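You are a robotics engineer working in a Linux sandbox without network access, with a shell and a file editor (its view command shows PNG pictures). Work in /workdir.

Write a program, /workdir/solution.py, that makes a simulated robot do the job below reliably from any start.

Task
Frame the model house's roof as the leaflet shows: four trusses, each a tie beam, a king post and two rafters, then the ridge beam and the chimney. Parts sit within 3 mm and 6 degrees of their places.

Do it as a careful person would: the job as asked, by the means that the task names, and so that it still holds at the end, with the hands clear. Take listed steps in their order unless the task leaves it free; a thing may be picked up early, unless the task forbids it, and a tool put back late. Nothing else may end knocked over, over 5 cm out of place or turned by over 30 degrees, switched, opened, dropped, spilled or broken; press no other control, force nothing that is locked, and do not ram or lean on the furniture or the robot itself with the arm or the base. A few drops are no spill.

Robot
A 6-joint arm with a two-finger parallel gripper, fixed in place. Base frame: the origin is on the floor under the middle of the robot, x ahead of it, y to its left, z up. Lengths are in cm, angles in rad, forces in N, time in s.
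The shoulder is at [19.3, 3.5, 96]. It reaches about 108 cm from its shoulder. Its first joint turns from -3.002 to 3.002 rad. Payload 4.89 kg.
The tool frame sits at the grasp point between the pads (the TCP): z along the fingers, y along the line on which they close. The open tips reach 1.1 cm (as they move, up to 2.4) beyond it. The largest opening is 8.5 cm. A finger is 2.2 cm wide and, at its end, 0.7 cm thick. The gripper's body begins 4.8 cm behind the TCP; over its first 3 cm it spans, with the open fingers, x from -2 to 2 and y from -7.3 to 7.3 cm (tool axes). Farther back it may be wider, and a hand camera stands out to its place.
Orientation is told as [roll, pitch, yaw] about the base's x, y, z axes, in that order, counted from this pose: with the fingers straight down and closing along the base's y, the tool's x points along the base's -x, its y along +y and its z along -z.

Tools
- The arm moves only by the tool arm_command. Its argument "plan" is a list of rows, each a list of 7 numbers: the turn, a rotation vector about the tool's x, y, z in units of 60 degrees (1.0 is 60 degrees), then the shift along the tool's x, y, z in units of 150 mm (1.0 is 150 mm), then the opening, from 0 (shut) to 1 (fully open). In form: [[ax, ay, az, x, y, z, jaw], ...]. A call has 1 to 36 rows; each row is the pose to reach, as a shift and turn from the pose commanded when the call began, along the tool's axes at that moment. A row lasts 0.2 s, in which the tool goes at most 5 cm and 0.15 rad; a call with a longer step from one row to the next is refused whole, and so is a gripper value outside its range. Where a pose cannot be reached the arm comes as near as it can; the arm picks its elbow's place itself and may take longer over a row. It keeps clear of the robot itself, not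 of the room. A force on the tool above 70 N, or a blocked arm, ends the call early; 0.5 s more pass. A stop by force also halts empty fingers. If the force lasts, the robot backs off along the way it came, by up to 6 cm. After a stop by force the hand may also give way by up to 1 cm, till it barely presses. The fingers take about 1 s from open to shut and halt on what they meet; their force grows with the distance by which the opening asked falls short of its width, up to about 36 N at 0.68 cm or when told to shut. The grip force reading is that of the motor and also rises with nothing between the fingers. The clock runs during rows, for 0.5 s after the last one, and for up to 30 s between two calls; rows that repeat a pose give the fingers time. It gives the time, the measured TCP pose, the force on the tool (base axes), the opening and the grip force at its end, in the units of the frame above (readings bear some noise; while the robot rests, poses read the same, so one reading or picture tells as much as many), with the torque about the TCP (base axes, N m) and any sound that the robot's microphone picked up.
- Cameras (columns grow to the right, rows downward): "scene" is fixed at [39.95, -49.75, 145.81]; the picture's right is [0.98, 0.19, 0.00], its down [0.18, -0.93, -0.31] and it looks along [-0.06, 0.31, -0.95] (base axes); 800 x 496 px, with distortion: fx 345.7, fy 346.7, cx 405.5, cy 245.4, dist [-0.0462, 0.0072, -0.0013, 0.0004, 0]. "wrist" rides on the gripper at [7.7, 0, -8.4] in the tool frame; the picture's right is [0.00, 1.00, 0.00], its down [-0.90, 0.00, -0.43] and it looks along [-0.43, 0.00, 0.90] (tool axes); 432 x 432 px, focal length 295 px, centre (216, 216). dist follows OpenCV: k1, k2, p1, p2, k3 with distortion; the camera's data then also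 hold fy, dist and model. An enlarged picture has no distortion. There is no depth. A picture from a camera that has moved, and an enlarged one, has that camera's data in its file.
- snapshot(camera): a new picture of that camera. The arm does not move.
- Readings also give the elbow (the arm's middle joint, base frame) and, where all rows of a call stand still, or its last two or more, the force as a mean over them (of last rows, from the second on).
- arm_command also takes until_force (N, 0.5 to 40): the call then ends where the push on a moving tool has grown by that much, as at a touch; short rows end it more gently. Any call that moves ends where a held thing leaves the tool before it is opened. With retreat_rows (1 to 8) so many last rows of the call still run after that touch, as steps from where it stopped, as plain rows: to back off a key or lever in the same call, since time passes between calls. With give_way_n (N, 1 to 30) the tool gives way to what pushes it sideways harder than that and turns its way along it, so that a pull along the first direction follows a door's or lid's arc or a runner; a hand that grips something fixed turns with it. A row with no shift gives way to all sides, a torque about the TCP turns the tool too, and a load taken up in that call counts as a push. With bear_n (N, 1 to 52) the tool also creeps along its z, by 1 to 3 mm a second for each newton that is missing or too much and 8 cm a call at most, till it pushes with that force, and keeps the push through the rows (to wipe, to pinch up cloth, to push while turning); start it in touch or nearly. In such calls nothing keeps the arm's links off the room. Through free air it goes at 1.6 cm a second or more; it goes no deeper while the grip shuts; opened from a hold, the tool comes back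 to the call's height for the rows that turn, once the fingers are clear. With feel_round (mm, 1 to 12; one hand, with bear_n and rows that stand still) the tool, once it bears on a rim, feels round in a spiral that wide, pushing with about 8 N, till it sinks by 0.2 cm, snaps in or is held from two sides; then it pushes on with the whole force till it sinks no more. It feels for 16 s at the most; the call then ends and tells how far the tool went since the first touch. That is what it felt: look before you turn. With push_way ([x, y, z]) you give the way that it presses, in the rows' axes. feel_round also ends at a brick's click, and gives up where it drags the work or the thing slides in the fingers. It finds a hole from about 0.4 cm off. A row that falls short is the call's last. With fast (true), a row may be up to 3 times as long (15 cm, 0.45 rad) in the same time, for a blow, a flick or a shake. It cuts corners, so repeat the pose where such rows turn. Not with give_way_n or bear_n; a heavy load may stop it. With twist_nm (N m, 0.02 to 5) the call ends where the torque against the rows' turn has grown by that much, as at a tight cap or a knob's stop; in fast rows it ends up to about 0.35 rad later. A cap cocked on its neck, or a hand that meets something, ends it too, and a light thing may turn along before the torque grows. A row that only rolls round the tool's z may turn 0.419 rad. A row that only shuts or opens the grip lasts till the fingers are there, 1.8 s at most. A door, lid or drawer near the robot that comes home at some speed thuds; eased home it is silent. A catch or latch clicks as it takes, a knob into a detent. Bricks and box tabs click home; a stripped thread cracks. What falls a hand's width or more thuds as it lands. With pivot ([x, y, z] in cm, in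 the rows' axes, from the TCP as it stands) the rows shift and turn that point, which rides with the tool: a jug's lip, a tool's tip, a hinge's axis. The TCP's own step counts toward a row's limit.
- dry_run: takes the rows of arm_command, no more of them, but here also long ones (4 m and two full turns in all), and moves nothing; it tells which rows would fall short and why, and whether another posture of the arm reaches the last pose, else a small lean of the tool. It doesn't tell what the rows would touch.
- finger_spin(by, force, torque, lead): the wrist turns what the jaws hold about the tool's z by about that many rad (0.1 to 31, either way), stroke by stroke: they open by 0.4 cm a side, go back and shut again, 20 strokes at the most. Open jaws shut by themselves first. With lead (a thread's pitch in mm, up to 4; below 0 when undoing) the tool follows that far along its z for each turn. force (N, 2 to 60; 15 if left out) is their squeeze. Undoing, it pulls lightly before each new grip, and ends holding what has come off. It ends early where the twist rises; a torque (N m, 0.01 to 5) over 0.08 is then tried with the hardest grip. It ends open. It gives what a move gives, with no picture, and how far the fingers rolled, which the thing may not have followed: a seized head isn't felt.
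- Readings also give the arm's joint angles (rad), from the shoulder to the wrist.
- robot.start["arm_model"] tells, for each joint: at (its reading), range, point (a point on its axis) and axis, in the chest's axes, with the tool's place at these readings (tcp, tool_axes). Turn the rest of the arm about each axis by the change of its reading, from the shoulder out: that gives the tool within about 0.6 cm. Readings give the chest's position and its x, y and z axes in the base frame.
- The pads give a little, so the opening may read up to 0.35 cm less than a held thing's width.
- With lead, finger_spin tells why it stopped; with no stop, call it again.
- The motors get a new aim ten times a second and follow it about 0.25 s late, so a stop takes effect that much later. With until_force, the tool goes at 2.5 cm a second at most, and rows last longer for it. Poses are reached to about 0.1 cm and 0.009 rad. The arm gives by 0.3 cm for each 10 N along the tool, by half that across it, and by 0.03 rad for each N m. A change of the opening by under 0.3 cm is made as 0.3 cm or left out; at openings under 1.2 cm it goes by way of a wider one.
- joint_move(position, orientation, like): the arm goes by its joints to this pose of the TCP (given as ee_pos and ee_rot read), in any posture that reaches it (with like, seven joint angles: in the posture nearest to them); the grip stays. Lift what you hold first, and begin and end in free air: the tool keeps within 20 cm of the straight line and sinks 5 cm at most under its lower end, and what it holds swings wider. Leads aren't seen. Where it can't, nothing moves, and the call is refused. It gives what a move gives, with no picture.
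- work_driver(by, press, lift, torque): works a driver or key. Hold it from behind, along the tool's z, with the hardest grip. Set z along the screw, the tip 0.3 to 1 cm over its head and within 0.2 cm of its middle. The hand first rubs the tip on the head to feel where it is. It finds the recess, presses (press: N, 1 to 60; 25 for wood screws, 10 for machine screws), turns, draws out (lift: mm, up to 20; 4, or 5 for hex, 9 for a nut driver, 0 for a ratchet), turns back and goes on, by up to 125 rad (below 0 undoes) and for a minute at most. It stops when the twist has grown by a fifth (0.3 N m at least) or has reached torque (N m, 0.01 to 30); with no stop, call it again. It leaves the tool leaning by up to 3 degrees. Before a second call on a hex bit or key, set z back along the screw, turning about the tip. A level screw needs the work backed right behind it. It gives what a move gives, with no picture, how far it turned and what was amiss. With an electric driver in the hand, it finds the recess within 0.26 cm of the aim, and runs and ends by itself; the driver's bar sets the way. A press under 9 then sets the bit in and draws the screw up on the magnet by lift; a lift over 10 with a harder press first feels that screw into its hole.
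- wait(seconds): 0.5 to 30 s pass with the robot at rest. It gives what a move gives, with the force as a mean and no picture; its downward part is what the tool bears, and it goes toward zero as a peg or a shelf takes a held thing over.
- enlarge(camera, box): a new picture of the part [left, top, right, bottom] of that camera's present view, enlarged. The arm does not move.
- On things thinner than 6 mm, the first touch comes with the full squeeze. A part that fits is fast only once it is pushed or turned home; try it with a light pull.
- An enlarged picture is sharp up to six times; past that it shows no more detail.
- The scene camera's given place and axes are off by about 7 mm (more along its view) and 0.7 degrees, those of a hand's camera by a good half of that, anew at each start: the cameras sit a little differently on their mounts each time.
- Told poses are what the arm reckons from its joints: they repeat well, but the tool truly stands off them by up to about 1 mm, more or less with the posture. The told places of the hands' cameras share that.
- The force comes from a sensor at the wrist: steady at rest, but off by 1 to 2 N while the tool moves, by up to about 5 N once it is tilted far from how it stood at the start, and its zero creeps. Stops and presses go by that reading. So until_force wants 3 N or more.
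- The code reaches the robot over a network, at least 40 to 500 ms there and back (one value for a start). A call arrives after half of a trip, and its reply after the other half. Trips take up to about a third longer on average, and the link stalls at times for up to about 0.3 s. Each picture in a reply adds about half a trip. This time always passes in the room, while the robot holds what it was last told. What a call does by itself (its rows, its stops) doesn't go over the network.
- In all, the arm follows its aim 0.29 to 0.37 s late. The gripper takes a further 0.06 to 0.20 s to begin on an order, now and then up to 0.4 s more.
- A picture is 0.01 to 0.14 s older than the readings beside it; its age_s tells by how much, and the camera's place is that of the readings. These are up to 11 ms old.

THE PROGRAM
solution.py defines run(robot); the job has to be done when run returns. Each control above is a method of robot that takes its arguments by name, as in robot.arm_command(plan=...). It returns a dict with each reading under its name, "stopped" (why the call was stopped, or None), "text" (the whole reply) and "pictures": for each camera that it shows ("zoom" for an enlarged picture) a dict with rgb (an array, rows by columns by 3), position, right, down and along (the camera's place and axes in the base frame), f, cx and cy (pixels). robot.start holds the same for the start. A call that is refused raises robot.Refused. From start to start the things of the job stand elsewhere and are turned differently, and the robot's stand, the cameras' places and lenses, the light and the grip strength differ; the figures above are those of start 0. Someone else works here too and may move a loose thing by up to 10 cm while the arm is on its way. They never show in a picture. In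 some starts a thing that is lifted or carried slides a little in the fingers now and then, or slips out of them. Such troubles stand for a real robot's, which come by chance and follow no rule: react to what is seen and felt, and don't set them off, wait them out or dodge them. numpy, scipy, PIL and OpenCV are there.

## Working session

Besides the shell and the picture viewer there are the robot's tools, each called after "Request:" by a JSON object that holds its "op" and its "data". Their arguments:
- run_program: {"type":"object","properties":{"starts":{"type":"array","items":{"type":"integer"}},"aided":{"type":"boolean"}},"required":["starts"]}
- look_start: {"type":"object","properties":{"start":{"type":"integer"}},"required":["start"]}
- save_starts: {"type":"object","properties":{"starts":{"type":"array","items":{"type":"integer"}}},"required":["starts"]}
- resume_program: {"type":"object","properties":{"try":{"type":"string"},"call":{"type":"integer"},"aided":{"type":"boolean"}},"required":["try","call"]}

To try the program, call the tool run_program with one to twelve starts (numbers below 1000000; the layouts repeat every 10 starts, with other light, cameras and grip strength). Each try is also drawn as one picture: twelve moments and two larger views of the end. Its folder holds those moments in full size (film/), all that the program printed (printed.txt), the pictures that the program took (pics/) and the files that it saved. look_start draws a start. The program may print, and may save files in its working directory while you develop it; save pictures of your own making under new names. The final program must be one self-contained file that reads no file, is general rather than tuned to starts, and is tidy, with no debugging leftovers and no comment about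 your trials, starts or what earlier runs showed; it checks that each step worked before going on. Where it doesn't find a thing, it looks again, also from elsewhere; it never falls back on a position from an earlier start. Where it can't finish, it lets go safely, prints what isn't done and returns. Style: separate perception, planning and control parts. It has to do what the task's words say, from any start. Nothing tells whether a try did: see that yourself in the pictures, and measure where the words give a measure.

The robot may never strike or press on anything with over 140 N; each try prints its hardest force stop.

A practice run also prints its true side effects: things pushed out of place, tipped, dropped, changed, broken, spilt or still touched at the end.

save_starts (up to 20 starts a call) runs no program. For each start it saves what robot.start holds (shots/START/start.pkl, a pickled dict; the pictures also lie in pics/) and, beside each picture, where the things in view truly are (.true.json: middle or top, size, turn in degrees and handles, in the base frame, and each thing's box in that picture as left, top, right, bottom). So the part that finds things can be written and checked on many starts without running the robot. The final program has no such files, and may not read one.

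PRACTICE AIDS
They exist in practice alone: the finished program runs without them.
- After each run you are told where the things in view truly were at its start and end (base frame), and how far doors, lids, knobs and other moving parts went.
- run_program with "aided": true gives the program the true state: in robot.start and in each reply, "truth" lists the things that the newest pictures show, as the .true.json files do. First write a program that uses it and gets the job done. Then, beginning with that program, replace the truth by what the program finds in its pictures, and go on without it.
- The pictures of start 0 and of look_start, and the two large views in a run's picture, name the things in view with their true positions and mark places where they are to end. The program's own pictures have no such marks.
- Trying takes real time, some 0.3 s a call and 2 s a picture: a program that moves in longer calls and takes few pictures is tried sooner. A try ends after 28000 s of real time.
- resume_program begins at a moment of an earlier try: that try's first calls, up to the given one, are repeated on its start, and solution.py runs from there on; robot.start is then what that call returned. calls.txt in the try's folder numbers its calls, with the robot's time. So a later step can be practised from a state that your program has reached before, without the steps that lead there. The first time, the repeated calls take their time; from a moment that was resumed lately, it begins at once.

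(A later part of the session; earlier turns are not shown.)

```bash
cd /workdir; cat src/40_motion* src/50_plan*
```

```text
# ======================================================================================================
# Planning: reach, room and ways
# ======================================================================================================

FULL_GAP = 8.5
DOWN = pose(np.diag([-1.0, 1.0, -1.0]))
HAND_MARGINS = np.array([0.0, 0.03, 0.25, 0.3, 0.3, 0.3, 0.6, 0.6, 0.6, 0.6])
LINK_RADIUS = 6.0


class Kinematics:
    """The six-joint arm with its elbow up, sized from the robot's own description."""

    def __init__(self, start):
        model = start["arm_model"]
        used = [0, 1, 3, 4, 5, 6]
        point, axis = np.array(model["point"])[used], np.array(model["axis"])[used]
        self.base = point[0] + start["chest position"]
        self.upper = np.linalg.norm(np.cross(point[2] - point[1], axis[1]))
        self.fore = np.linalg.norm(np.cross(point[3] - point[2], axis[1]))
        self.side = (point[4] - point[0]) @ axis[1]
        self.link = abs((point[5] - point[4]) @ axis[4])
        self.hand = (np.array(model["tcp"]) - point[4]) @ axis[5]
        self.low, self.high = np.array(model["range"])[used].T
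        self.low, self.high = np.maximum(self.low + 0.06, (-9, -9, 0.3, -9, 0.4, -9)), np.minimum(self.high - 0.06, (9, 9, 2.7, 9, 2.74, 9))

    def joints(self, T):
        """Joint angles for a tool pose, or None where it is out of easy reach."""
        along = T[:3, 2]
        centre = T[:3, 3] - self.hand * along - self.base
        span = np.hypot(*centre[:2])
        if span < self.side + 8:
            return None
        pan = np.arctan2(centre[1], centre[0]) - np.arcsin(self.side / span)
        radial, lateral = np.array([np.cos(pan), np.sin(pan), 0]), np.array([-np.sin(pan), np.cos(pan), 0])
        a_r, a_l, a_z = along @ radial, along @ lateral, along[2]
        pitch = np.arctan2(-a_r, -a_z)
        link = np.cos(pitch) * radial - np.sin(pitch) * Z
        r, z = centre @ radial - self.link * np.cos(pitch), centre[2] + self.link * np.sin(pitch)
        cosine = (r * r + z * z - self.upper ** 2 - self.fore ** 2) / (2 * self.upper * self.fore)
        if abs(cosine) > 1:
            return None
        elbow = np.arccos(cosine)
        shoulder = np.arctan2(r, z) - np.arctan2(self.fore * np.sin(elbow), self.upper + self.fore * cosine)
        q = np.array([pan, shoulder, elbow, shoulder + elbow - pitch, np.arccos(np.clip(a_l, -1, 1)),
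                      np.arctan2(T[:3, 1] @ link, -T[:3, 0] @ link)])
        return q if (q > self.low).all() and (q < self.high).all() else None

    def skeleton(self, q):
        """The tool's pose, and the points from the elbow out to the back of the hand."""
        radial, lateral = np.array([np.cos(q[0]), np.sin(q[0]), 0]), np.array([-np.sin(q[0]), np.cos(q[0]), 0])
        pitch = q[1] + q[2] - q[3]
        elbow = self.base + self.upper * (np.sin(q[1]) * radial + np.cos(q[1]) * Z)
        wrist = elbow + self.fore * (np.sin(q[1] + q[2]) * radial + np.cos(q[1] + q[2]) * Z)
        link = np.cos(pitch) * radial - np.sin(pitch) * Z
        along = np.cos(q[4]) * lateral - np.sin(q[4]) * (np.sin(pitch) * radial + np.cos(pitch) * Z)
        centre = wrist + self.side * lateral + self.link * link
        T = frame(np.cross(link, along), along, centre + self.hand * along) @ turn(Z, q[5])
        return T, np.array([elbow, wrist, wrist + self.side * lateral, centre, centre + (self.hand - 18) * along])

    def bearing(self, point):
        return np.arctan2(point[1] - self.base[1], point[0] - self.base[0])

    def outward(self, point):
        return unit((np.asarray(point) - self.base) * (1, 1, 0))


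@functools.lru_cache(None)
def hand_solids(gap):
    """The hand's boxes as (inverse pose, half sizes, corners with their margin)."""
    return [(inv(B), half, apply(B, box(*np.outer(half + margin, (-1, 1)).ravel())))
            for (B, half), margin in zip(hand_boxes(gap), HAND_MARGINS)]


@functools.lru_cache(None)
def hand_hull(gap):
    corners = np.vstack([corners * (1, side, 1) for _, _, corners in hand_solids(gap) for side in (1, -1)])
    return corners[ConvexHull(corners).vertices]


def hand_distance(points, gap, room=3.0):
    """How far the nearest of some points, given in the tool frame, is from the hand, if that is less than the room."""
    points = np.column_stack([points[:, 0], np.abs(points[:, 1]), points[:, 2]])
    for (back, half, corners), margin in zip(hand_solids(gap), HAND_MARGINS):
        close = points[(points[:, 2] < corners[:, 2].max() + room) & (points[:, 2] > corners[:, 2].min() - room)]
        if len(close) and room >= 0:
            outside = np.abs(apply(back, close)) - half
            distance = np.linalg.norm(np.maximum(outside, 0), axis=1) + np.minimum(outside.max(1), 0)
            room = min(room, distance.min() - margin)
    return room


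class Space:
    """The things on the table as a cloud of points, to tell how much room the robot and its load have."""

    def __init__(self, kinematics, bodies, table):
        self.kinematics, self.table = kinematics, table
        self.wall = next((inv(body.T)[0] - (0, 0, 0, LEAFLET_DEPTH + 1) for body in bodies if body.kind == "leaflet"), None)
        self.cloud = np.vstack([apply(body.T, body.shape.surface) for body in bodies] or [np.zeros((1, 3))])
        self.coarse = self.cloud[::7]
        self.tree = cKDTree(self.cloud)

    def near(self, point, radius):
        return self.cloud[self.tree.query_ball_point(point, radius, return_sorted=False)]

    def hand_room(self, T, gap):
        """The least room around hand and arm at a tool pose, up to 3 cm; below zero where they cannot be."""
        q = self.kinematics.joints(T)
        if q is None:
            return -9.0
        corners, joints = apply(T, hand_hull(gap)), self.kinematics.skeleton(q)[1]
        room = min(3.0, corners[:, 2].min() - self.table, joints[:, 2].min() - LINK_RADIUS - self.table,
                   np.hypot(*(np.vstack([joints[3:], corners]) - self.kinematics.base).T[:2]).min() - 16)
        if self.wall is not None:
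            room = min(room, -(corners @ self.wall[:3]).max() - self.wall[3], -(joints @ self.wall[:3]).max() - self.wall[3] - LINK_RADIUS)
        if room >= 0:
            room = hand_distance(apply(inv(T), self.near(apply(T, (1, 0, -6)), 14)), gap, room)
        tall = self.coarse[self.coarse[:, 2] > joints[:, 2].min() - LINK_RADIUS - room]
        for a, b in zip(joints[:-1], joints[1:]) if len(tall) and room >= 0 else ():
            share = np.clip((tall - a) @ (b - a) / ((b - a) @ (b - a)), 0, 1)
            room = min(room, np.linalg.norm(tall - a - np.outer(share, b - a), axis=1).min() - LINK_RADIUS)
        return room

    def least_room(self, poses, gap):
        room = 3.0
        for T in poses:
            room = min(room, self.hand_room(T, gap)) if room >= 0 else room
        return room

    def load_room(self, shape, T, above=-np.inf):
        """The least room around a part at a pose, up to 3 cm, towards all that reaches above a height."""
        room = min(3.0, apply(T, shape.corners)[:, 2].min() - self.table) if above < self.table else 3.0
        points = self.near(apply(T, shape.centre), shape.radius + 3)
        points = points[points[:, 2] > above]
        return min(room, shape.depth(apply(inv(T), points)).min()) if len(points) else room

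    def room(self, T, gap, load=None):
        """As hand_room, with a load: a body whose pose is given in the tool frame."""
        room = self.hand_room(T, gap)
        return room if load is None or room < 0 else min(room, self.load_room(load.shape, T @ load.T))

    def raised(self, T, rise):
        """The pose so much higher, drawn in towards the robot as far as its reach calls for."""
        for pull in np.arange(0, 1.5 * rise + 0.1, 0.5):
            higher = shift(rise * Z - pull * self.kinematics.outward(T[:3, 3])) @ T
            if self.kinematics.joints(higher) is not None:
                return higher
        return None

    def swing(self, A, B):
        """Poses along which the joints turn evenly from A to B."""
        a, b = self.kinematics.joints(A), self.kinematics.joints(B)
        if a is None or b is None:
            return straight(A, B)
        count = int(np.ceil(max(np.abs(b - a).max() / 0.12, np.abs(b - a)[:3].max() / 0.025, 1)))
        return [self.kinematics.skeleton(a + (b - a) * k / count)[0] for k in range(1, count)] + [B]

    def way(self, A, B, gap, load=None):
        """Legs that lead from A to B, as low as leaves them room; None if there are none."""
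        ends = [max(self.room(T, gap, load), -0.3) for T in (A, B)]

        def clear(poses, need):
            return all(self.room(T, gap, load) >= need for T in poses)

        distance, angle = apart(A, B)
        if distance < 6 and angle < 0.3 and clear(straight(A, B)[:-1], min(*ends, 1.5) - 0.3):
            return [straight(A, B)]
        lowest = self.table + (17 if distance > 15 else 8)
        for height in np.arange(max(min(A[2, 3], B[2, 3]), lowest), self.table + 46, 2.5):
            up, over = (T if T[2, 3] > height - 0.5 else self.raised(T, height - T[2, 3]) for T in (A, B))
            if up is None or over is None:
                continue
            across = self.swing(up, over)
            if (clear([up, *across], 2.0) and (up is A or clear(straight(A, up), min(ends[0], 0.3) - 0.3))
                    and (over is B or clear(straight(over, B), min(ends[1], 0.3) - 0.3))):
                return [straight(A, up)] * (up is not A) + [across] + [straight(over, B)] * (over is not B)
        return None


def straight(A, B, spacing=1.0, turning=0.1):
    distance, angle = apart(A, B)
    count = int(np.ceil(max(distance / spacing, angle / turning, 1)))
    return [blend(A, B, k / count) for k in range(1, count + 1)]



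# ======================================================================================================
# Planning: grasps, and routes by which a part gets to its place
# ======================================================================================================

HOVER, LIFT, HOP_COST = 6.5, 3.0, 2.0
PLAYS = (1.6, 0.8)
BAR = unit((FOOT_KNEE - HEAD_KNEE, 0, -RAFTER_RISE))
BAR_MIDDLE, BAR_DEPTH = np.array([(FOOT_KNEE + HEAD_KNEE) / 2, 0, 0]), RAFTER_BLOCK * np.cos(RAFTER_SLOPE)
BLOCK_MIDDLES = [(s * (RAFTER_END - 1), 0, -s * (RAFTER_TOP - RAFTER_BLOCK / 2)) for s in (1, -1)]
# Where the pads can take a part: (point, closing direction, width).
GRIPS = {"tie": [((x, 0, 0), axis, 1.4) for x in (-7.5, -4.5, -1.7, 1.7, 4.5, 7.5) for axis in (Y, Z)],
         "ridge": [((x, 0, 0), axis, width) for x in (-6, -2, 2, 6) for axis, width in ((Y, 1.5), (Z, RIDGE_HEIGHT))],
         "post": [((0, 0, 7.6), X, 1.48), ((0, 0, 7.6), Y, 1.4), ((0, 0, 4.5), Y, 1.4)],
         "chimney": [((0, 0, z), axis, width) for z in (6, 8, 10) for axis, width in ((X, 2.76), (Y, 3.56))]
         + [((0, 0, 12.2), X, 3.2), ((0, 0, 12.2), Y, 4.0)],
         "rafter": [(BAR_MIDDLE + along * BAR, axis, width) for along in (-1.6, 0, 1.6)
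                    for axis, width in ((Y, 1.4), (np.cross(BAR, Y), BAR_DEPTH))]
         + [(middle, axis, width) for middle in BLOCK_MIDDLES for axis, width in ((Y, 1.4), (Z, RAFTER_BLOCK))]}


class Grasp:
    """The tool's pose in a part's frame, the width between the pads, and what speaks against it."""

    def __init__(self, T, width, cost=0.0):
        self.T, self.width, self.cost = T, width, cost
        self.hull = apply(T, hand_hull(round(width + PLAYS[1], 2)))


@functools.lru_cache(None)
def grasps_of(kind):
    """All grasps that have enough of a part between the pads and leave the rest of it clear of the hand."""
    shape, found = SHAPES[kind], []
    pad = np.array([(x, 0, -z) for x in np.arange(-1, 1.1, 0.2) for z in np.arange(0.1, 3.8, 0.2)])
    for (point, closing, width), side in itertools.product(GRIPS[kind], (1, -1)):
        across = frame(side * closing, unit(np.cross(closing, Y if abs(closing[1]) < 0.5 else X)), point)
        width = round(width, 2)
        for angle, depth in itertools.product(np.arange(0, 360, 15), (2.0, 1.2, 0.5, 0.2, -0.05, -0.4, -0.9)):
            tips = across @ turn(Y, angle * DEG) @ shift(0, 0, depth)
            held = pad[np.all([shape.depth(apply(tips, pad + s * (width / 2 - 0.03) * Y)) < 0 for s in (1, -1)], axis=0)]
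            area, T = 0.04 * len(held), tips @ shift(0, 0, -fingertip(width))
            if area < 1.05:
                continue
            points = apply(inv(T), shape.surface)
            if hand_distance(points, round(width + 0.3, 2), 1) < 0 or any(
                    hand_distance(points + back * Z, round(width + PLAYS[1], 2), 1) < 0 for back in (1.5, 3, 4.5)):
                continue
            lever = np.linalg.norm(apply(tips, held.mean(0)) - shape.centre)
            unseen = (points[:, 0] - 7.7 - 0.15 * (points[:, 2] + 8.4)).max() > 0
            found.append(Grasp(T, width, 1.6 / min(area, 4.5) + 0.1 * lever + 0.3 * unseen + 0.3 * max(0, -held[:, 2].mean() - 1.5)))
    return found


class Station:
    """A pose in which a part can rest, in its support's frame; the part sits in the support by the depth."""

    def __init__(self, local, support=None, depth=0.0, cost=0.0, place=None):
        self.local, self.support, self.depth, self.cost, self.place = local, support, depth, cost, place

    @property
    def T(self):
        return self.local if self.support is None else self.support.T @ self.local


class Hop:
    """One carry: the grasp, the openings for taking and for leaving the part, and where it goes."""

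    def __init__(self, grasp, to_take, to_leave, station):
        self.grasp, self.to_take, self.to_leave, self.station = grasp, to_take, to_leave, station


class Planner:
    """Chooses viewpoints, grasps and resting places from what the scene holds."""

    def __init__(self, kinematics, lens, scene):
        self.kinematics, self.lens, self.scene = kinematics, lens, scene
        self.failed = []

    def space(self, without=None):
        bodies = [body for body in self.scene.bodies + self.scene.lost if body is not without]
        return Space(self.kinematics, bodies, self.scene.table)

    def overhead(self, bearing, outward, sideways, height):
        """A pose with the fingers down and the camera looking away from the robot."""
        position = apply(shift(*self.kinematics.base[:2], 0) @ turn(Z, bearing), (outward, sideways, height))
        return shift(position) @ turn(Z, self.kinematics.bearing(position)) @ DOWN

    def survey(self, start, gap, stagger):
        """Poses over the table around the house, row by row from the corner that is nearest to the start."""
        house, space, rows = self.scene.house.middle, self.space(), []
        bearing, reach = self.kinematics.bearing(house), np.linalg.norm((house - self.kinematics.base)[:2])
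        side = 1 if self.kinematics.bearing(start[:3, 3]) < bearing else -1
        for row, outward in enumerate(reach + np.array((-20, -2, 16)) + 9 * stagger):
            for sideways in (np.arange(-48, 49, 24) + 16 * stagger * (-1) ** row) * side * (-1) ** row:
                poses = (self.overhead(bearing, share * outward, share * sideways, self.scene.table + 32)
                         for share in (1.0, 0.94, 0.88, 0.82, 1.15))
                rows += itertools.islice((T for T in poses if space.room(T, gap, self.scene.load) > 2.5), 1)
        return rows

    def viewpoints(self, points, count, distance, start, gap, subject=None, taken=()):
        """Tool poses that show some points from different sides, in the upper half of the picture."""
        middle, space = points.mean(0), self.space()
        blockers = [body for body in self.scene.bodies if body is not subject]
        sight = self.lens.seat[:3, :3] @ unit((0, -0.27, 1))
        bearing, options = self.kinematics.bearing(middle), []
        for tilt, around in [(0, 0), *itertools.product((20, 38), range(0, 360, 45))]:
            way = apply(turn(Z, bearing + around * DEG) @ turn(Y, tilt * DEG), Z)
            eye = middle + distance * way
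            shown = 1 - np.any([body.shape.hides(body.T, eye, points) for body in blockers], axis=0).mean()
            for yaw in (0, -70, 70):
                level = turn(Z, bearing + yaw * DEG) @ DOWN
                axis = np.cross(level[:3, :3] @ sight, -way)
                turned = turn(unit(axis), np.arcsin(np.linalg.norm(axis))) @ level
                T = shift(eye - apply(turned, self.lens.seat[:3, 3])) @ turned
                if shown > 0.3 and space.room(T, gap, self.scene.load) > 2.5:
                    options.append((T, way, shown))
        chosen, ways = [], [unit(view.T[:3, 3] - middle) for view in taken]

        def worth(option):
            T, way, shown = option
            novelty = min([np.linalg.norm(way - other) for other in ways] + [0.8]) if ways else way[2] - 0.2
            return shown ** 2 * novelty - 0.06 * apart(T, ([start] + chosen)[-1])[1]

        while options and len(chosen) < count:
            T, way, _ = max(options, key=worth)
            chosen, ways = chosen + [T], ways + [way]
        return chosen

    def sockets(self, kind, space):
        """The ways in which a part can be stood in an empty square socket."""
        floors = [(holder, shift(0, 0, HOLDER_TOP - SOCKET_DEPTH), 0.0) for holder in self.scene.of_kind("holder")]
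        floors.append((self.scene.house, shift(SOCKET_X, 0, SOCKET_TOP - SOCKET_DEPTH), 2.0))
        for (support, floor, cost), quarter, standing in itertools.product(floors, range(4), STANDING[kind]):
            station = Station(floor @ turn(Z, quarter * np.pi / 2) @ standing, support, SOCKET_DEPTH, cost)
            rim = (support.T @ floor)[2, 3] + SOCKET_DEPTH
            if all(space.load_room(SHAPES[kind], shift(0, 0, rise) @ station.T, rim + 0.2) > 0.6 for rise in (0, 2, 4)):
                yield station

    def free_spots(self, space, count=3):
        """Points on the table, well within reach, that are farthest from all things."""
        low, high = self.scene.ground.min_bound, self.scene.ground.max_bound
        grid = np.array(list(itertools.product(np.arange(low[0], high[0], 1.5), np.arange(low[1], high[1], 1.5))))
        inside = -(grid @ self.scene.ground.equations[:, :2].T + self.scene.ground.equations[:, 2]).max(1)
        reach = np.linalg.norm(grid - self.kinematics.base[:2], axis=1)
        room = np.minimum(cKDTree(space.coarse[:, :2]).query(grid)[0], inside + 2) - 0.2 * np.maximum(np.abs(reach - 65) - 15, 0)
        for _ in range(count):
            spot = grid[room.argmax()]
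            room[np.linalg.norm(grid - spot, axis=1) < 10] = -np.inf
            yield spot

    def lying_places(self, kind, space):
        """The ways in which a part can be laid on a free stretch of the table."""
        shape = SHAPES[kind]
        for spot, face, eighth in itertools.product(self.free_spots(space), resting_faces(kind, 0.2), range(8)):
            turned = turn(Z, eighth * np.pi / 4) @ inv(frame(np.cross(face[:3], (1, 2, 3)), -face[:3])) @ shift(-shape.centre)
            T = shift(*spot, self.scene.table - apply(turned, shape.corners)[:, 2].min()) @ turned
            if space.load_room(shape, T, self.scene.table) > 1.5:
                yield Station(T, cost=1.0)

    def estimate(self, station, grasps):
        """For each grasp, what speaks against it at a station as far as can be told without looking at the room."""
        T = station.T
        tools, lowest = T @ grasps["T"], (grasps["hull"] @ T[2, :3]).min(1) + T[2, 3]
        lean = np.arccos(np.clip(-tools[:, 2, 2], -1, 1))
        cost = 0.8 * lean ** 2 + 0.8 * np.maximum(-tools[:, 2, 0], 0) * (1 + (station.support is not None))
        for tool in self.failed:
            cost += 1.5 * ((np.linalg.norm(tools[:, :3, 3] - tool[:3, 3], axis=1) < 2.0)
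                           & (np.abs(tools[:, :3, 1] @ tool[:3, 1]) > 0.9) & (tools[:, :3, 2] @ tool[:3, 2] > 0.9))
        return np.where((lean < 80 * DEG) & (lowest > self.scene.table + 0.16), cost, np.inf)

    def rate(self, space, station, grasp):
        """What the lack of room costs at a station, and the opening with which the hand comes or goes."""
        T, best = station.T @ grasp.T, (np.inf, None)
        if space.hand_room(T, round(grasp.width + PLAYS[1], 2)) < 0.04:
            return best
        carrying = space.least_room([shift(0, 0, rise) @ T for rise in (1.0, 2.2, station.depth + LIFT)], grasp.width)
        for play in PLAYS if carrying > 0.1 else ():
            gap = round(grasp.width + play, 2)
            room = min(carrying, play / 2, space.least_room(
                [shift(0, 0, 0.3) @ T] + [T @ shift(0, 0, -back) for back in (1.2, 2.6, 4.5)], gap))
            if room > 0.05 and space.hand_room(T @ shift(0, 0, -HOVER), gap) > 0.7:
                best = min(best, (0.4 / (room + 0.1), gap))
            if room >= 0.5:
                break
        return best

    def route(self, part, places, held=None, by_table=False):
        """The cheapest hops that take a part to one of the places, and their cost.

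        The part rests in the scene, or it is held by the given grasp. The room at a station is only looked
        into once a route would lead through it.
        """
        space = self.space(part)
        goals = [Station(T, self.scene.house, place.depth, 0.0, place) for place in places for T in place.poses]
        stations = [Station(part.T), *goals, *self.sockets(part.kind, space),
                    *(self.lying_places(part.kind, space) if by_table else ())]
        grasps = grasps_of(part.kind) + [held] * (held is not None)
        arrays = {"T": np.array([grasp.T for grasp in grasps]), "hull": grasp_hulls(grasps)}
        plain = np.array([self.estimate(station, arrays) for station in stations])
        cost, opening = plain + 0.55, np.full(plain.shape, np.nan)
        if held is not None:
            cost[0], cost[0, -1], opening[0] = np.inf, 0.0, 0.0
        fees, tolls = np.array([grasp.cost for grasp in grasps]) + HOP_COST, np.array([station.cost for station in stations])
        is_goal = np.array([station.place is not None for station in stations])
        for _ in range(1500):
            value = np.where(is_goal, 0.0, np.inf)
            for _ in range(4):
                arriving = cost + value[:, None]
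                arriving[0] = np.inf
                leaving = cost + arriving.min(0) + fees
                value = np.where(is_goal, 0.0, leaving.min(1) + tolls)
            if not np.isfinite(value[0]):
                break
            here, hops, settled = 0, [], True
            while not is_goal[here] and settled:
                ranked = [g for g in np.argsort(leaving[here])[:8] if np.isfinite(leaving[here, g])]
                g, there = ranked[0], arriving[:, ranked[0]].argmin()
                settled = not np.isnan(opening[[here, there], g]).any()
                for k in () if settled else ranked:
                    for s in (here, arriving[:, k].argmin()):
                        if np.isnan(opening[s, k]) and np.isfinite(cost[here, k]):
                            lack, gap = self.rate(space, stations[s], grasps[k])
                            cost[s, k], opening[s, k] = plain[s, k] + lack, gap or 0.0
                hops.append(Hop(grasps[g], opening[here, g], opening[there, g], stations[there]))
                here = there
            if settled:
                return hops, value[0]
        return None, np.inf

    def precedence(self, part):
        """What lies on top goes first, and then what lies nearest to the house."""
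        return np.linalg.norm((part.middle - self.scene.house.middle)[:2]) - 30 * (part.middle[2] - self.scene.table > 1.0)

    def is_covered(self, part):
        others = [body for body in self.scene.bodies if body.kind in PARTS and body is not part]
        space = Space(self.kinematics, others, self.scene.table)
        return any(space.load_room(part.shape, shift(0, 0, rise) @ part.T) < -0.25 for rise in (0.8, 1.8, 3.0))


def grasp_hulls(grasps):
    size = max(len(grasp.hull) for grasp in grasps)
    return np.array([np.resize(grasp.hull, (size, 3)) for grasp in grasps])
```

```bash
cd /workdir; cat src/60_control* src/70_survey* src/80_job*
```

```text
# ======================================================================================================
# Control
# ======================================================================================================

MAX_ROWS, ROW_SHIFT, ROW_TURN = 36, 4.4, 0.13


def eased(poses):
    """Rows along closely spaced poses that ease in and out, in as many runs as their number calls for."""
    effort = np.cumsum([0] + [max(np.divide(apart(A, B), (ROW_SHIFT, ROW_TURN))) + 1e-9 for A, B in zip(poses[:-1], poses[1:])])
    runs = int(np.ceil(effort[-1] / (MAX_ROWS - 3)))
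    length = effort[-1] / runs
    rows = np.arange(int(np.ceil(length)) + 2) + 0.5
    speed = np.minimum(1, np.minimum(rows, len(rows) - rows) / 2)
    for run in range(runs):
        marks = np.interp(length * (run + np.cumsum(speed) / speed.sum()), effort, np.arange(len(poses)))
        yield [blend(poses[int(k)], poses[min(int(k) + 1, len(poses) - 1)], k % 1) for k in marks]


class Arm:
    """Sends moves to the robot, and keeps its last readings and the aim from which the next rows count."""

    def __init__(self, robot):
        self.robot, self.reading = robot, robot.start
        self.aim, self.doubt, self.opening = self.tool, 0.5, min(self.gap, FULL_GAP)

    @property
    def tool(self):
        turned = Rotation.from_euler("xyz", self.reading["ee_rot"]).as_matrix()
        return pose(turned, self.reading["ee_pos"]) @ DOWN

    @property
    def gap(self):
        return self.reading["finger_gap"]

    def send(self, poses, **options):
        """One call; tells whether the tool got to the last of the poses."""
        back = inv(self.aim)
        plan = [[*(rotation_vector(back @ T) / (60 * DEG)).tolist(), *((back @ T)[:3, 3] / 15).tolist(),
                 float(self.opening / FULL_GAP)] for T in poses]
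        self.reading = self.robot.arm_command(plan=plan, **options)
        distance, angle = apart(self.tool, poses[-1])
        if self.reading["stopped"] or distance > 0.6 or angle > 0.04:
            self.lose_aim()
            return False
        if apart(self.aim, poses[-1])[0] > 0.5:
            self.aim, self.doubt = blend(poses[-1], self.tool, self.doubt), max(0.2, self.doubt / (1 + self.doubt))
        else:
            self.aim = poses[-1]
        return True

    def lose_aim(self):
        """After a stop the aim is only known to be near the tool; the next moves tell it better."""
        self.aim, self.doubt = self.tool, 0.9

    def follow(self, legs):
        """Goes through free air along legs of closely spaced poses; tells whether it got to the end."""
        calls, start = [[]], self.aim
        for leg in legs:
            for rows in eased([start, *leg]):
                calls += [[]] * (len(calls[-1]) + len(rows) > MAX_ROWS)
                calls[-1] = calls[-1] + rows
            start = leg[-1]
        return all(self.send(rows) for rows in calls)

    def feel(self, T, force=4.0, step=0.5):
        """Goes straight to T in short rows until something resists; tells whether it got there."""
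        poses = straight(self.aim, T, step, 0.04)
        return all(self.send(poses[k:k + MAX_ROWS], until_force=force) for k in range(0, len(poses), MAX_ROWS))

    def press(self, T, force, step):
        """Pushes straight to T; tells whether it got there, and by how much the torque about the pads' axis grew."""
        before = np.array(self.reading["wrist_torque"])
        arrived = self.feel(T, force, step)
        return arrived, abs((self.reading["wrist_torque"] - before) @ T[:3, 1])

    def feel_round(self):
        """Bears down on a rim and feels round for the hole."""
        self.send([self.aim] * 2, bear_n=8.0, feel_round=3.0, push_way=(-self.aim[2, :3]).tolist())
        self.lose_aim()

    def grip(self, opening):
        self.opening = opening
        self.send([self.aim] * 3)

    def photograph(self, zoom, centre):
        if zoom < 1.15:
            return self.robot.snapshot(camera="wrist")["pictures"]["wrist"]
        half = 216 / zoom
        u, v = np.clip(centre, half, 432 - half).tolist()
        return self.robot.enlarge(camera="wrist", box=[u - half, v - half, u + half, v + half])["pictures"]["zoom"]


# ======================================================================================================
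# The job: looking around
# ======================================================================================================

MOST_ZOOM = 2.5


class Setback(Exception):
    """A step did not work out. The scene holds what is known of the outcome, so the job can go on from there."""


class Surveyor:
    """Takes the hand and its camera around the table, and keeps the scene up to date."""

    def __init__(self, robot):
        self.arm, self.scene, self.kinematics = Arm(robot), Scene(), Kinematics(robot.start)
        self.lens = Lens(robot.start["pictures"]["wrist"], self.arm.tool)
        self.planner = Planner(self.kinematics, self.lens, self.scene)
        self.scene.table = self.arm.tool[2, 3] - 24

    @property
    def gap(self):
        return round(self.arm.gap if self.scene.load else self.arm.opening, 1)

    def go(self, T):
        legs = self.planner.space().way(self.arm.aim, T, self.gap, self.scene.load)
        if legs is None:
            raise Setback("no clear way for the arm")
        if not self.arm.follow(legs):
            raise Setback("the arm stopped on its way")

    def look(self, points=None):
        """A view from where the hand is, enlarged as far as some points allow."""
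        zoom, centre = 1.0, None
        if points is not None:
            pixels = self.lens.pixels(apply(inv(self.arm.tool), points))
            zoom = min(MOST_ZOOM, self.lens.size / (1.15 * np.ptp(pixels, axis=0).max() + 30))
            centre = (pixels.min(0) + pixels.max(0)) / 2
        view, load = View(self.arm.photograph(zoom, centre), self.lens, self.arm.gap), self.scene.load
        if load:
            view.riders.append(Body(load.kind, view.tool @ load.T, rides=True))
        return view

    def look_round(self, points, count, distance, subject=None, taken=()):
        """Views of some points from different sides."""
        views = []
        for T in self.planner.viewpoints(points, count, distance, self.arm.aim, self.gap, subject, taken):
            self.go(T)
            views.append(self.look(points))
        if not views:
            raise Setback("no place to look from")
        return views

    def view_house(self, count):
        house = self.scene.house
        return self.look_round(apply(house.T, house.shape.corners), count, 36, house)

    def view_table(self, stagger=0.0):
        """Views that cover the table around the house."""
        views = []
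        for T in self.planner.survey(self.arm.aim, self.gap, stagger):
            self.go(T)
            views.append(self.look())
        return views

    def find_house(self):
        """Sweeps the camera across the front of the robot till the house shows."""
        height, views = self.arm.tool[2, 3] + 3, []
        bearings = (-28, 0, 28, 56)[::1 if self.kinematics.bearing(self.arm.tool[:3, 3]) < 14 * DEG else -1]
        for reach, bearing in [(50, b) for b in (*bearings, 84, -56)] + [(64, b) for b in range(-42, 71, 28)]:
            self.go(self.planner.overhead(bearing * DEG, reach, 0, height))
            views.append(self.look())
            if len(views) > 1 and self.scene.find_house(views[-2:], height):
                return views
        raise Setback("the house is not to be seen")

    def survey(self):
        """Finds the house, the camera's true seat and all that stands on the table."""
        self.arm.opening = FULL_GAP
        views = self.find_house() + self.view_house(4) + self.view_table()
        self.scene.calibrate(views)
        self.scene.detect_layout(views)
        for body in [body for body in self.scene.bodies if body.merit < CERTAIN and body.kind != "leaflet"]:
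            self.inspect(body)
        if any(self.scene.missing(kind) for kind in COUNTS):
            self.scene.detect_layout(views + self.view_table(0.5))

    def inspect(self, body):
        """Has a close look at a thing from two sides; tells whether it is there."""
        points = apply(body.T, body.shape.corners)
        views = self.look_round(points, 2 + (body is self.scene.house), 14 + 1.6 * body.shape.radius, body)
        if self.scene.examine(body, views) or body is self.scene.house:
            return True
        self.scene.lose(body)
        return False

    def search(self, kind):
        """Looks for the missing things of a kind: around where they last were, and then all over the table."""
        for body in [body for body in self.scene.lost if body.kind == kind]:
            views = []
            for radius, count, distance in ((11, 3, 30), (22, 4, 40)):
                middle = np.r_[body.middle[:2], self.scene.table + 2]
                views += self.look_round(middle + rings(0, 0, [(radius, 0)], 12), count, distance, body, views)
                self.scene.review(views)
                if self.scene.detect(kind, views, middle[:2] - radius - 8, middle[:2] + radius + 8, kind in PARTS):
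                    return
        views = self.view_house(4) + self.view_table(np.random.default_rng(len(self.planner.failed)).uniform(-0.5, 0.5))
        self.scene.review(views)
        if not self.scene.detect(kind, views, *self.scene.bounds, kind in PARTS):
            self.scene.lost = [body for body in self.scene.lost if body.kind != kind]
            raise Setback(f"a {kind} is not to be found")


# ======================================================================================================
# The job: building
# ======================================================================================================

MOST_SETBACKS = 40
GOOD_ENOUGH = {"tie": 6.0, "post": 6.0, "rafter": 13.0, "ridge": 6.0, "chimney": 6.0}


class Builder(Surveyor):
    """Takes the parts to their places, one carry at a time."""

    def __init__(self, robot):
        super().__init__(robot)
        self.latest = self.grasp = self.rechecked = None

    def choose(self, places):
        """The part to take next, and the first hop of its route."""
        kind, scene = places[0].kind, self.scene
        parts = [part for part in scene.of_kind(kind) if not part.bearer]
        parts.sort(key=lambda part: (self.planner.is_covered(part), part is not self.latest, self.planner.precedence(part)))
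        for goals, by_table in ((places[:1], False), (places, True)):
            routes = []
            for part in parts:
                if kind == "rafter" and not part.examined and not self.inspect(part):
                    raise Setback("a rafter is not where it was")
                hops, cost = self.planner.route(part, goals, by_table=by_table)
                routes += [(cost + 10 * self.planner.is_covered(part), part, hops[0])] if hops else []
                if routes and routes[-1][0] < GOOD_ENOUGH[kind]:
                    break
            if routes:
                return min(routes, key=lambda route: route[0])[1:]
        raise Setback(f"no {kind} can be reached")

    def take(self, part, hop):
        """Takes a part from where it rests, and lifts it clear."""
        arm, scene, grasp = self.arm, self.scene, hop.grasp
        back, before, self.latest = shift(0, 0, -HOVER), part.T, part
        arm.opening = hop.to_take
        self.go(part.T @ grasp.T @ back)
        view = self.look(apply(part.T, part.shape.corners))
        if not scene.follow(part, view):
            scene.lose(part)
            raise Setback(f"a {part.kind} is not where it was")
        scene.review([view])
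        distance, angle = apart(before @ grasp.T, part.T @ grasp.T)
        T = view.place(part) @ grasp.T
        if distance > 0.8 or angle > 0.12 or self.planner.space(part).hand_room(T, hop.to_take) < -0.1:
            raise Setback(f"a {part.kind} lies otherwise than thought")
        arm.follow([straight(arm.aim, T @ shift(0, 0, 2 - HOVER))])
        if not arm.feel(T) and apart(arm.tool, T)[0] > 0.5:
            self.give_up(part, T, "the fingers met something on their way to")
        arm.grip(0)
        if abs(arm.gap - grasp.width) > 0.25:
            arm.grip(hop.to_take)
            self.give_up(part, T, "the fingers did not close on")
        scene.take_up(part, arm.tool, grasp)
        self.grasp = grasp
        if not arm.feel(shift(0, 0, LIFT + part.sunk) @ arm.aim, 15):
            raise Setback(f"a {part.kind} did not come free")

    def give_up(self, part, T, what):
        self.planner.failed.append(T)
        self.arm.feel(self.arm.aim @ shift(0, 0, -HOVER), 8)
        part.examined = False
        self.inspect(part)
        raise Setback(f"{what} a {part.kind}")

    def sight(self, station):
        """Looks at the load over its station; tells the tool pose that would set it down there."""
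        scene, load, support = self.scene, self.scene.load, station.support
        view = self.look(np.vstack([apply(T, load.shape.corners) for T in (self.arm.tool @ load.T, station.T)]))
        if not scene.track_load(view):
            raise Setback(f"the {load.kind} does not sit in the fingers as it should")
        if support is None:
            return station.T @ inv(load.T)
        if scene.track(support, [view]) < (0.25 if support is self.rechecked else 0.5):
            self.rise(station.depth + 1)
            self.rechecked = support
            self.inspect(support)
            raise Setback(f"the {support.kind} may have moved")
        play = scene.play(station.place) if station.place else np.eye(4)
        return view.place(support) @ play @ station.local @ inv(load.T)

    def rise(self, height):
        return self.arm.feel(shift(0, 0, height) @ self.arm.aim, 20)

    def misfit(self, T):
        """How far the load's corners are, at most, from where they would be with the tool at T."""
        corners = apply(self.scene.load.T, self.scene.load.shape.corners)
        return np.abs(apply(self.arm.tool, corners) - apply(T, corners)).max(0)

    def put(self, hop):
        """Carries the load to its station, lets it down there and lets go."""
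        arm, station = self.arm, hop.station
        kind, planned = self.scene.load.kind, station.T @ inv(self.scene.load.T)
        self.go(shift(0, 0, station.depth + LIFT) @ planned)
        for attempt in range(5):
            T = self.sight(station)
            distance, angle = apart(T, planned)
            if (distance > 0.5 or angle > 0.08) and self.planner.space().hand_room(T, hop.to_leave) < 0:
                raise Setback(f"the hand has no room to put the {kind} down")
            poses = straight(arm.aim, shift(0, 0, station.depth + 1.3) @ T, 0.8, 0.04)
            arm.send(poses + straight(poses[-1], shift(0, 0, station.depth + 0.5) @ T, 0.4), until_force=5)
            if self.let_down(self.sight(station) if station.support else T, station, attempt):
                self.let_go(hop.to_leave, station)
                return
            self.rise(T[2, 3] + station.depth + 1.3 - arm.aim[2, 3])
        self.planner.failed.append(T)
        raise Setback(f"the {kind} does not go into its place")

    def let_down(self, T, station, attempt):
        """Brings the load down from just above its station; tells whether it went home."""
        arm, force = self.arm, 12 if station.place else 5
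        if station.support:
            if self.misfit(T)[:2].max() > 0.06:
                arm.feel(shift(0, 0, station.depth + 0.2) @ T, 5, 0.2)
            entered, twist = arm.press(shift(0, 0, station.depth - 0.45) @ T, force, 0.14)
            if not entered and attempt >= 2 and arm.tool[2, 3] - T[2, 3] > station.depth - 0.3:
                arm.feel_round()
            elif not entered or twist > 0.2:
                return False
        arm.press(shift(0, 0, -0.2) @ T, force, 0.25)
        return self.misfit(self.sight(station)).max() < (0.25 if station.place else 0.6)

    def let_go(self, opening, station):
        """Opens the fingers, draws them back and sees how the part stands."""
        arm, scene = self.arm, self.scene
        arm.grip(opening)
        self.rechecked = None
        part = self.latest = scene.set_down(arm.tool, station.depth)
        arm.feel(arm.aim @ shift(0, 0, -HOVER), 8)
        view = self.look(apply(part.T, part.shape.corners))
        if not scene.follow(part, view) and not self.inspect(part):
            raise Setback(f"the {part.kind} did not stay where it was put")
        if station.place:
            scene.enter(part, [station.place])
            if not part.bearer:
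                raise Setback(f"{station.place.name} does not sit as it should")

    def carry_on(self, places):
        """The hop for a load that does not sit in the fingers as planned."""
        load = self.scene.load
        held = Grasp(inv(load.T), self.grasp.width)
        part = Body(load.kind, self.arm.tool @ load.T)
        for by_table in (False, True):
            hops, _ = self.planner.route(part, places, held, by_table)
            if hops:
                return hops[0]
        raise Setback(f"no place for the {load.kind} as it is held")

    def check_load(self):
        """Notes a load that has left the fingers."""
        if self.scene.load and self.arm.gap < self.grasp.width - 0.6:
            self.scene.lose(self.scene.set_down(self.arm.tool, 0.0))
            self.arm.grip(3.0)

    def advance(self, places):
        if self.scene.load:
            self.put(self.carry_on(places))
            return
        kind = places[0].kind
        if self.scene.lost or all(part.bearer for part in self.scene.of_kind(kind)):
            self.search(self.scene.lost[0].kind if self.scene.lost else kind)
            return
        part, hop = self.choose(places)
        self.take(part, hop)
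        self.put(hop)

    def check_roof(self):
        """Sees whether all that was built still sits in its place."""
        scene = self.scene
        views = self.view_house(3)
        scene.track(scene.house, views)
        for place, part in list(scene.built.items()):
            if scene.merit(part, views, scene.bodies) < BORNE_OUT and self.inspect(part):
                scene.enter(part, [place])

    def build(self):
        setbacks, checked = 0, 0
        while setbacks < MOST_SETBACKS:
            try:
                places = self.scene.open_places()
                if self.scene.ground is None:
                    self.survey()
                elif len(self.scene.built) != checked and (not places or places in STEPS) and not self.scene.load:
                    self.check_roof()
                    checked = len(self.scene.built)
                elif places:
                    self.advance(places)
                else:
                    return
            except (Setback, self.arm.robot.Refused) as trouble:
                print(f"Trying again: {trouble}.")
                setbacks += 1
                self.check_load()

    def finish(self):
        """Leaves the hand empty and clear, and says what is not done."""
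        undone = [place.name for step in STEPS for place in step if place not in self.scene.built]
        print(f"Not done: {', '.join(undone)}." if undone else "The roof is framed.")


def run(robot):
    builder = Builder(robot)
    builder.build()
    builder.finish()
```

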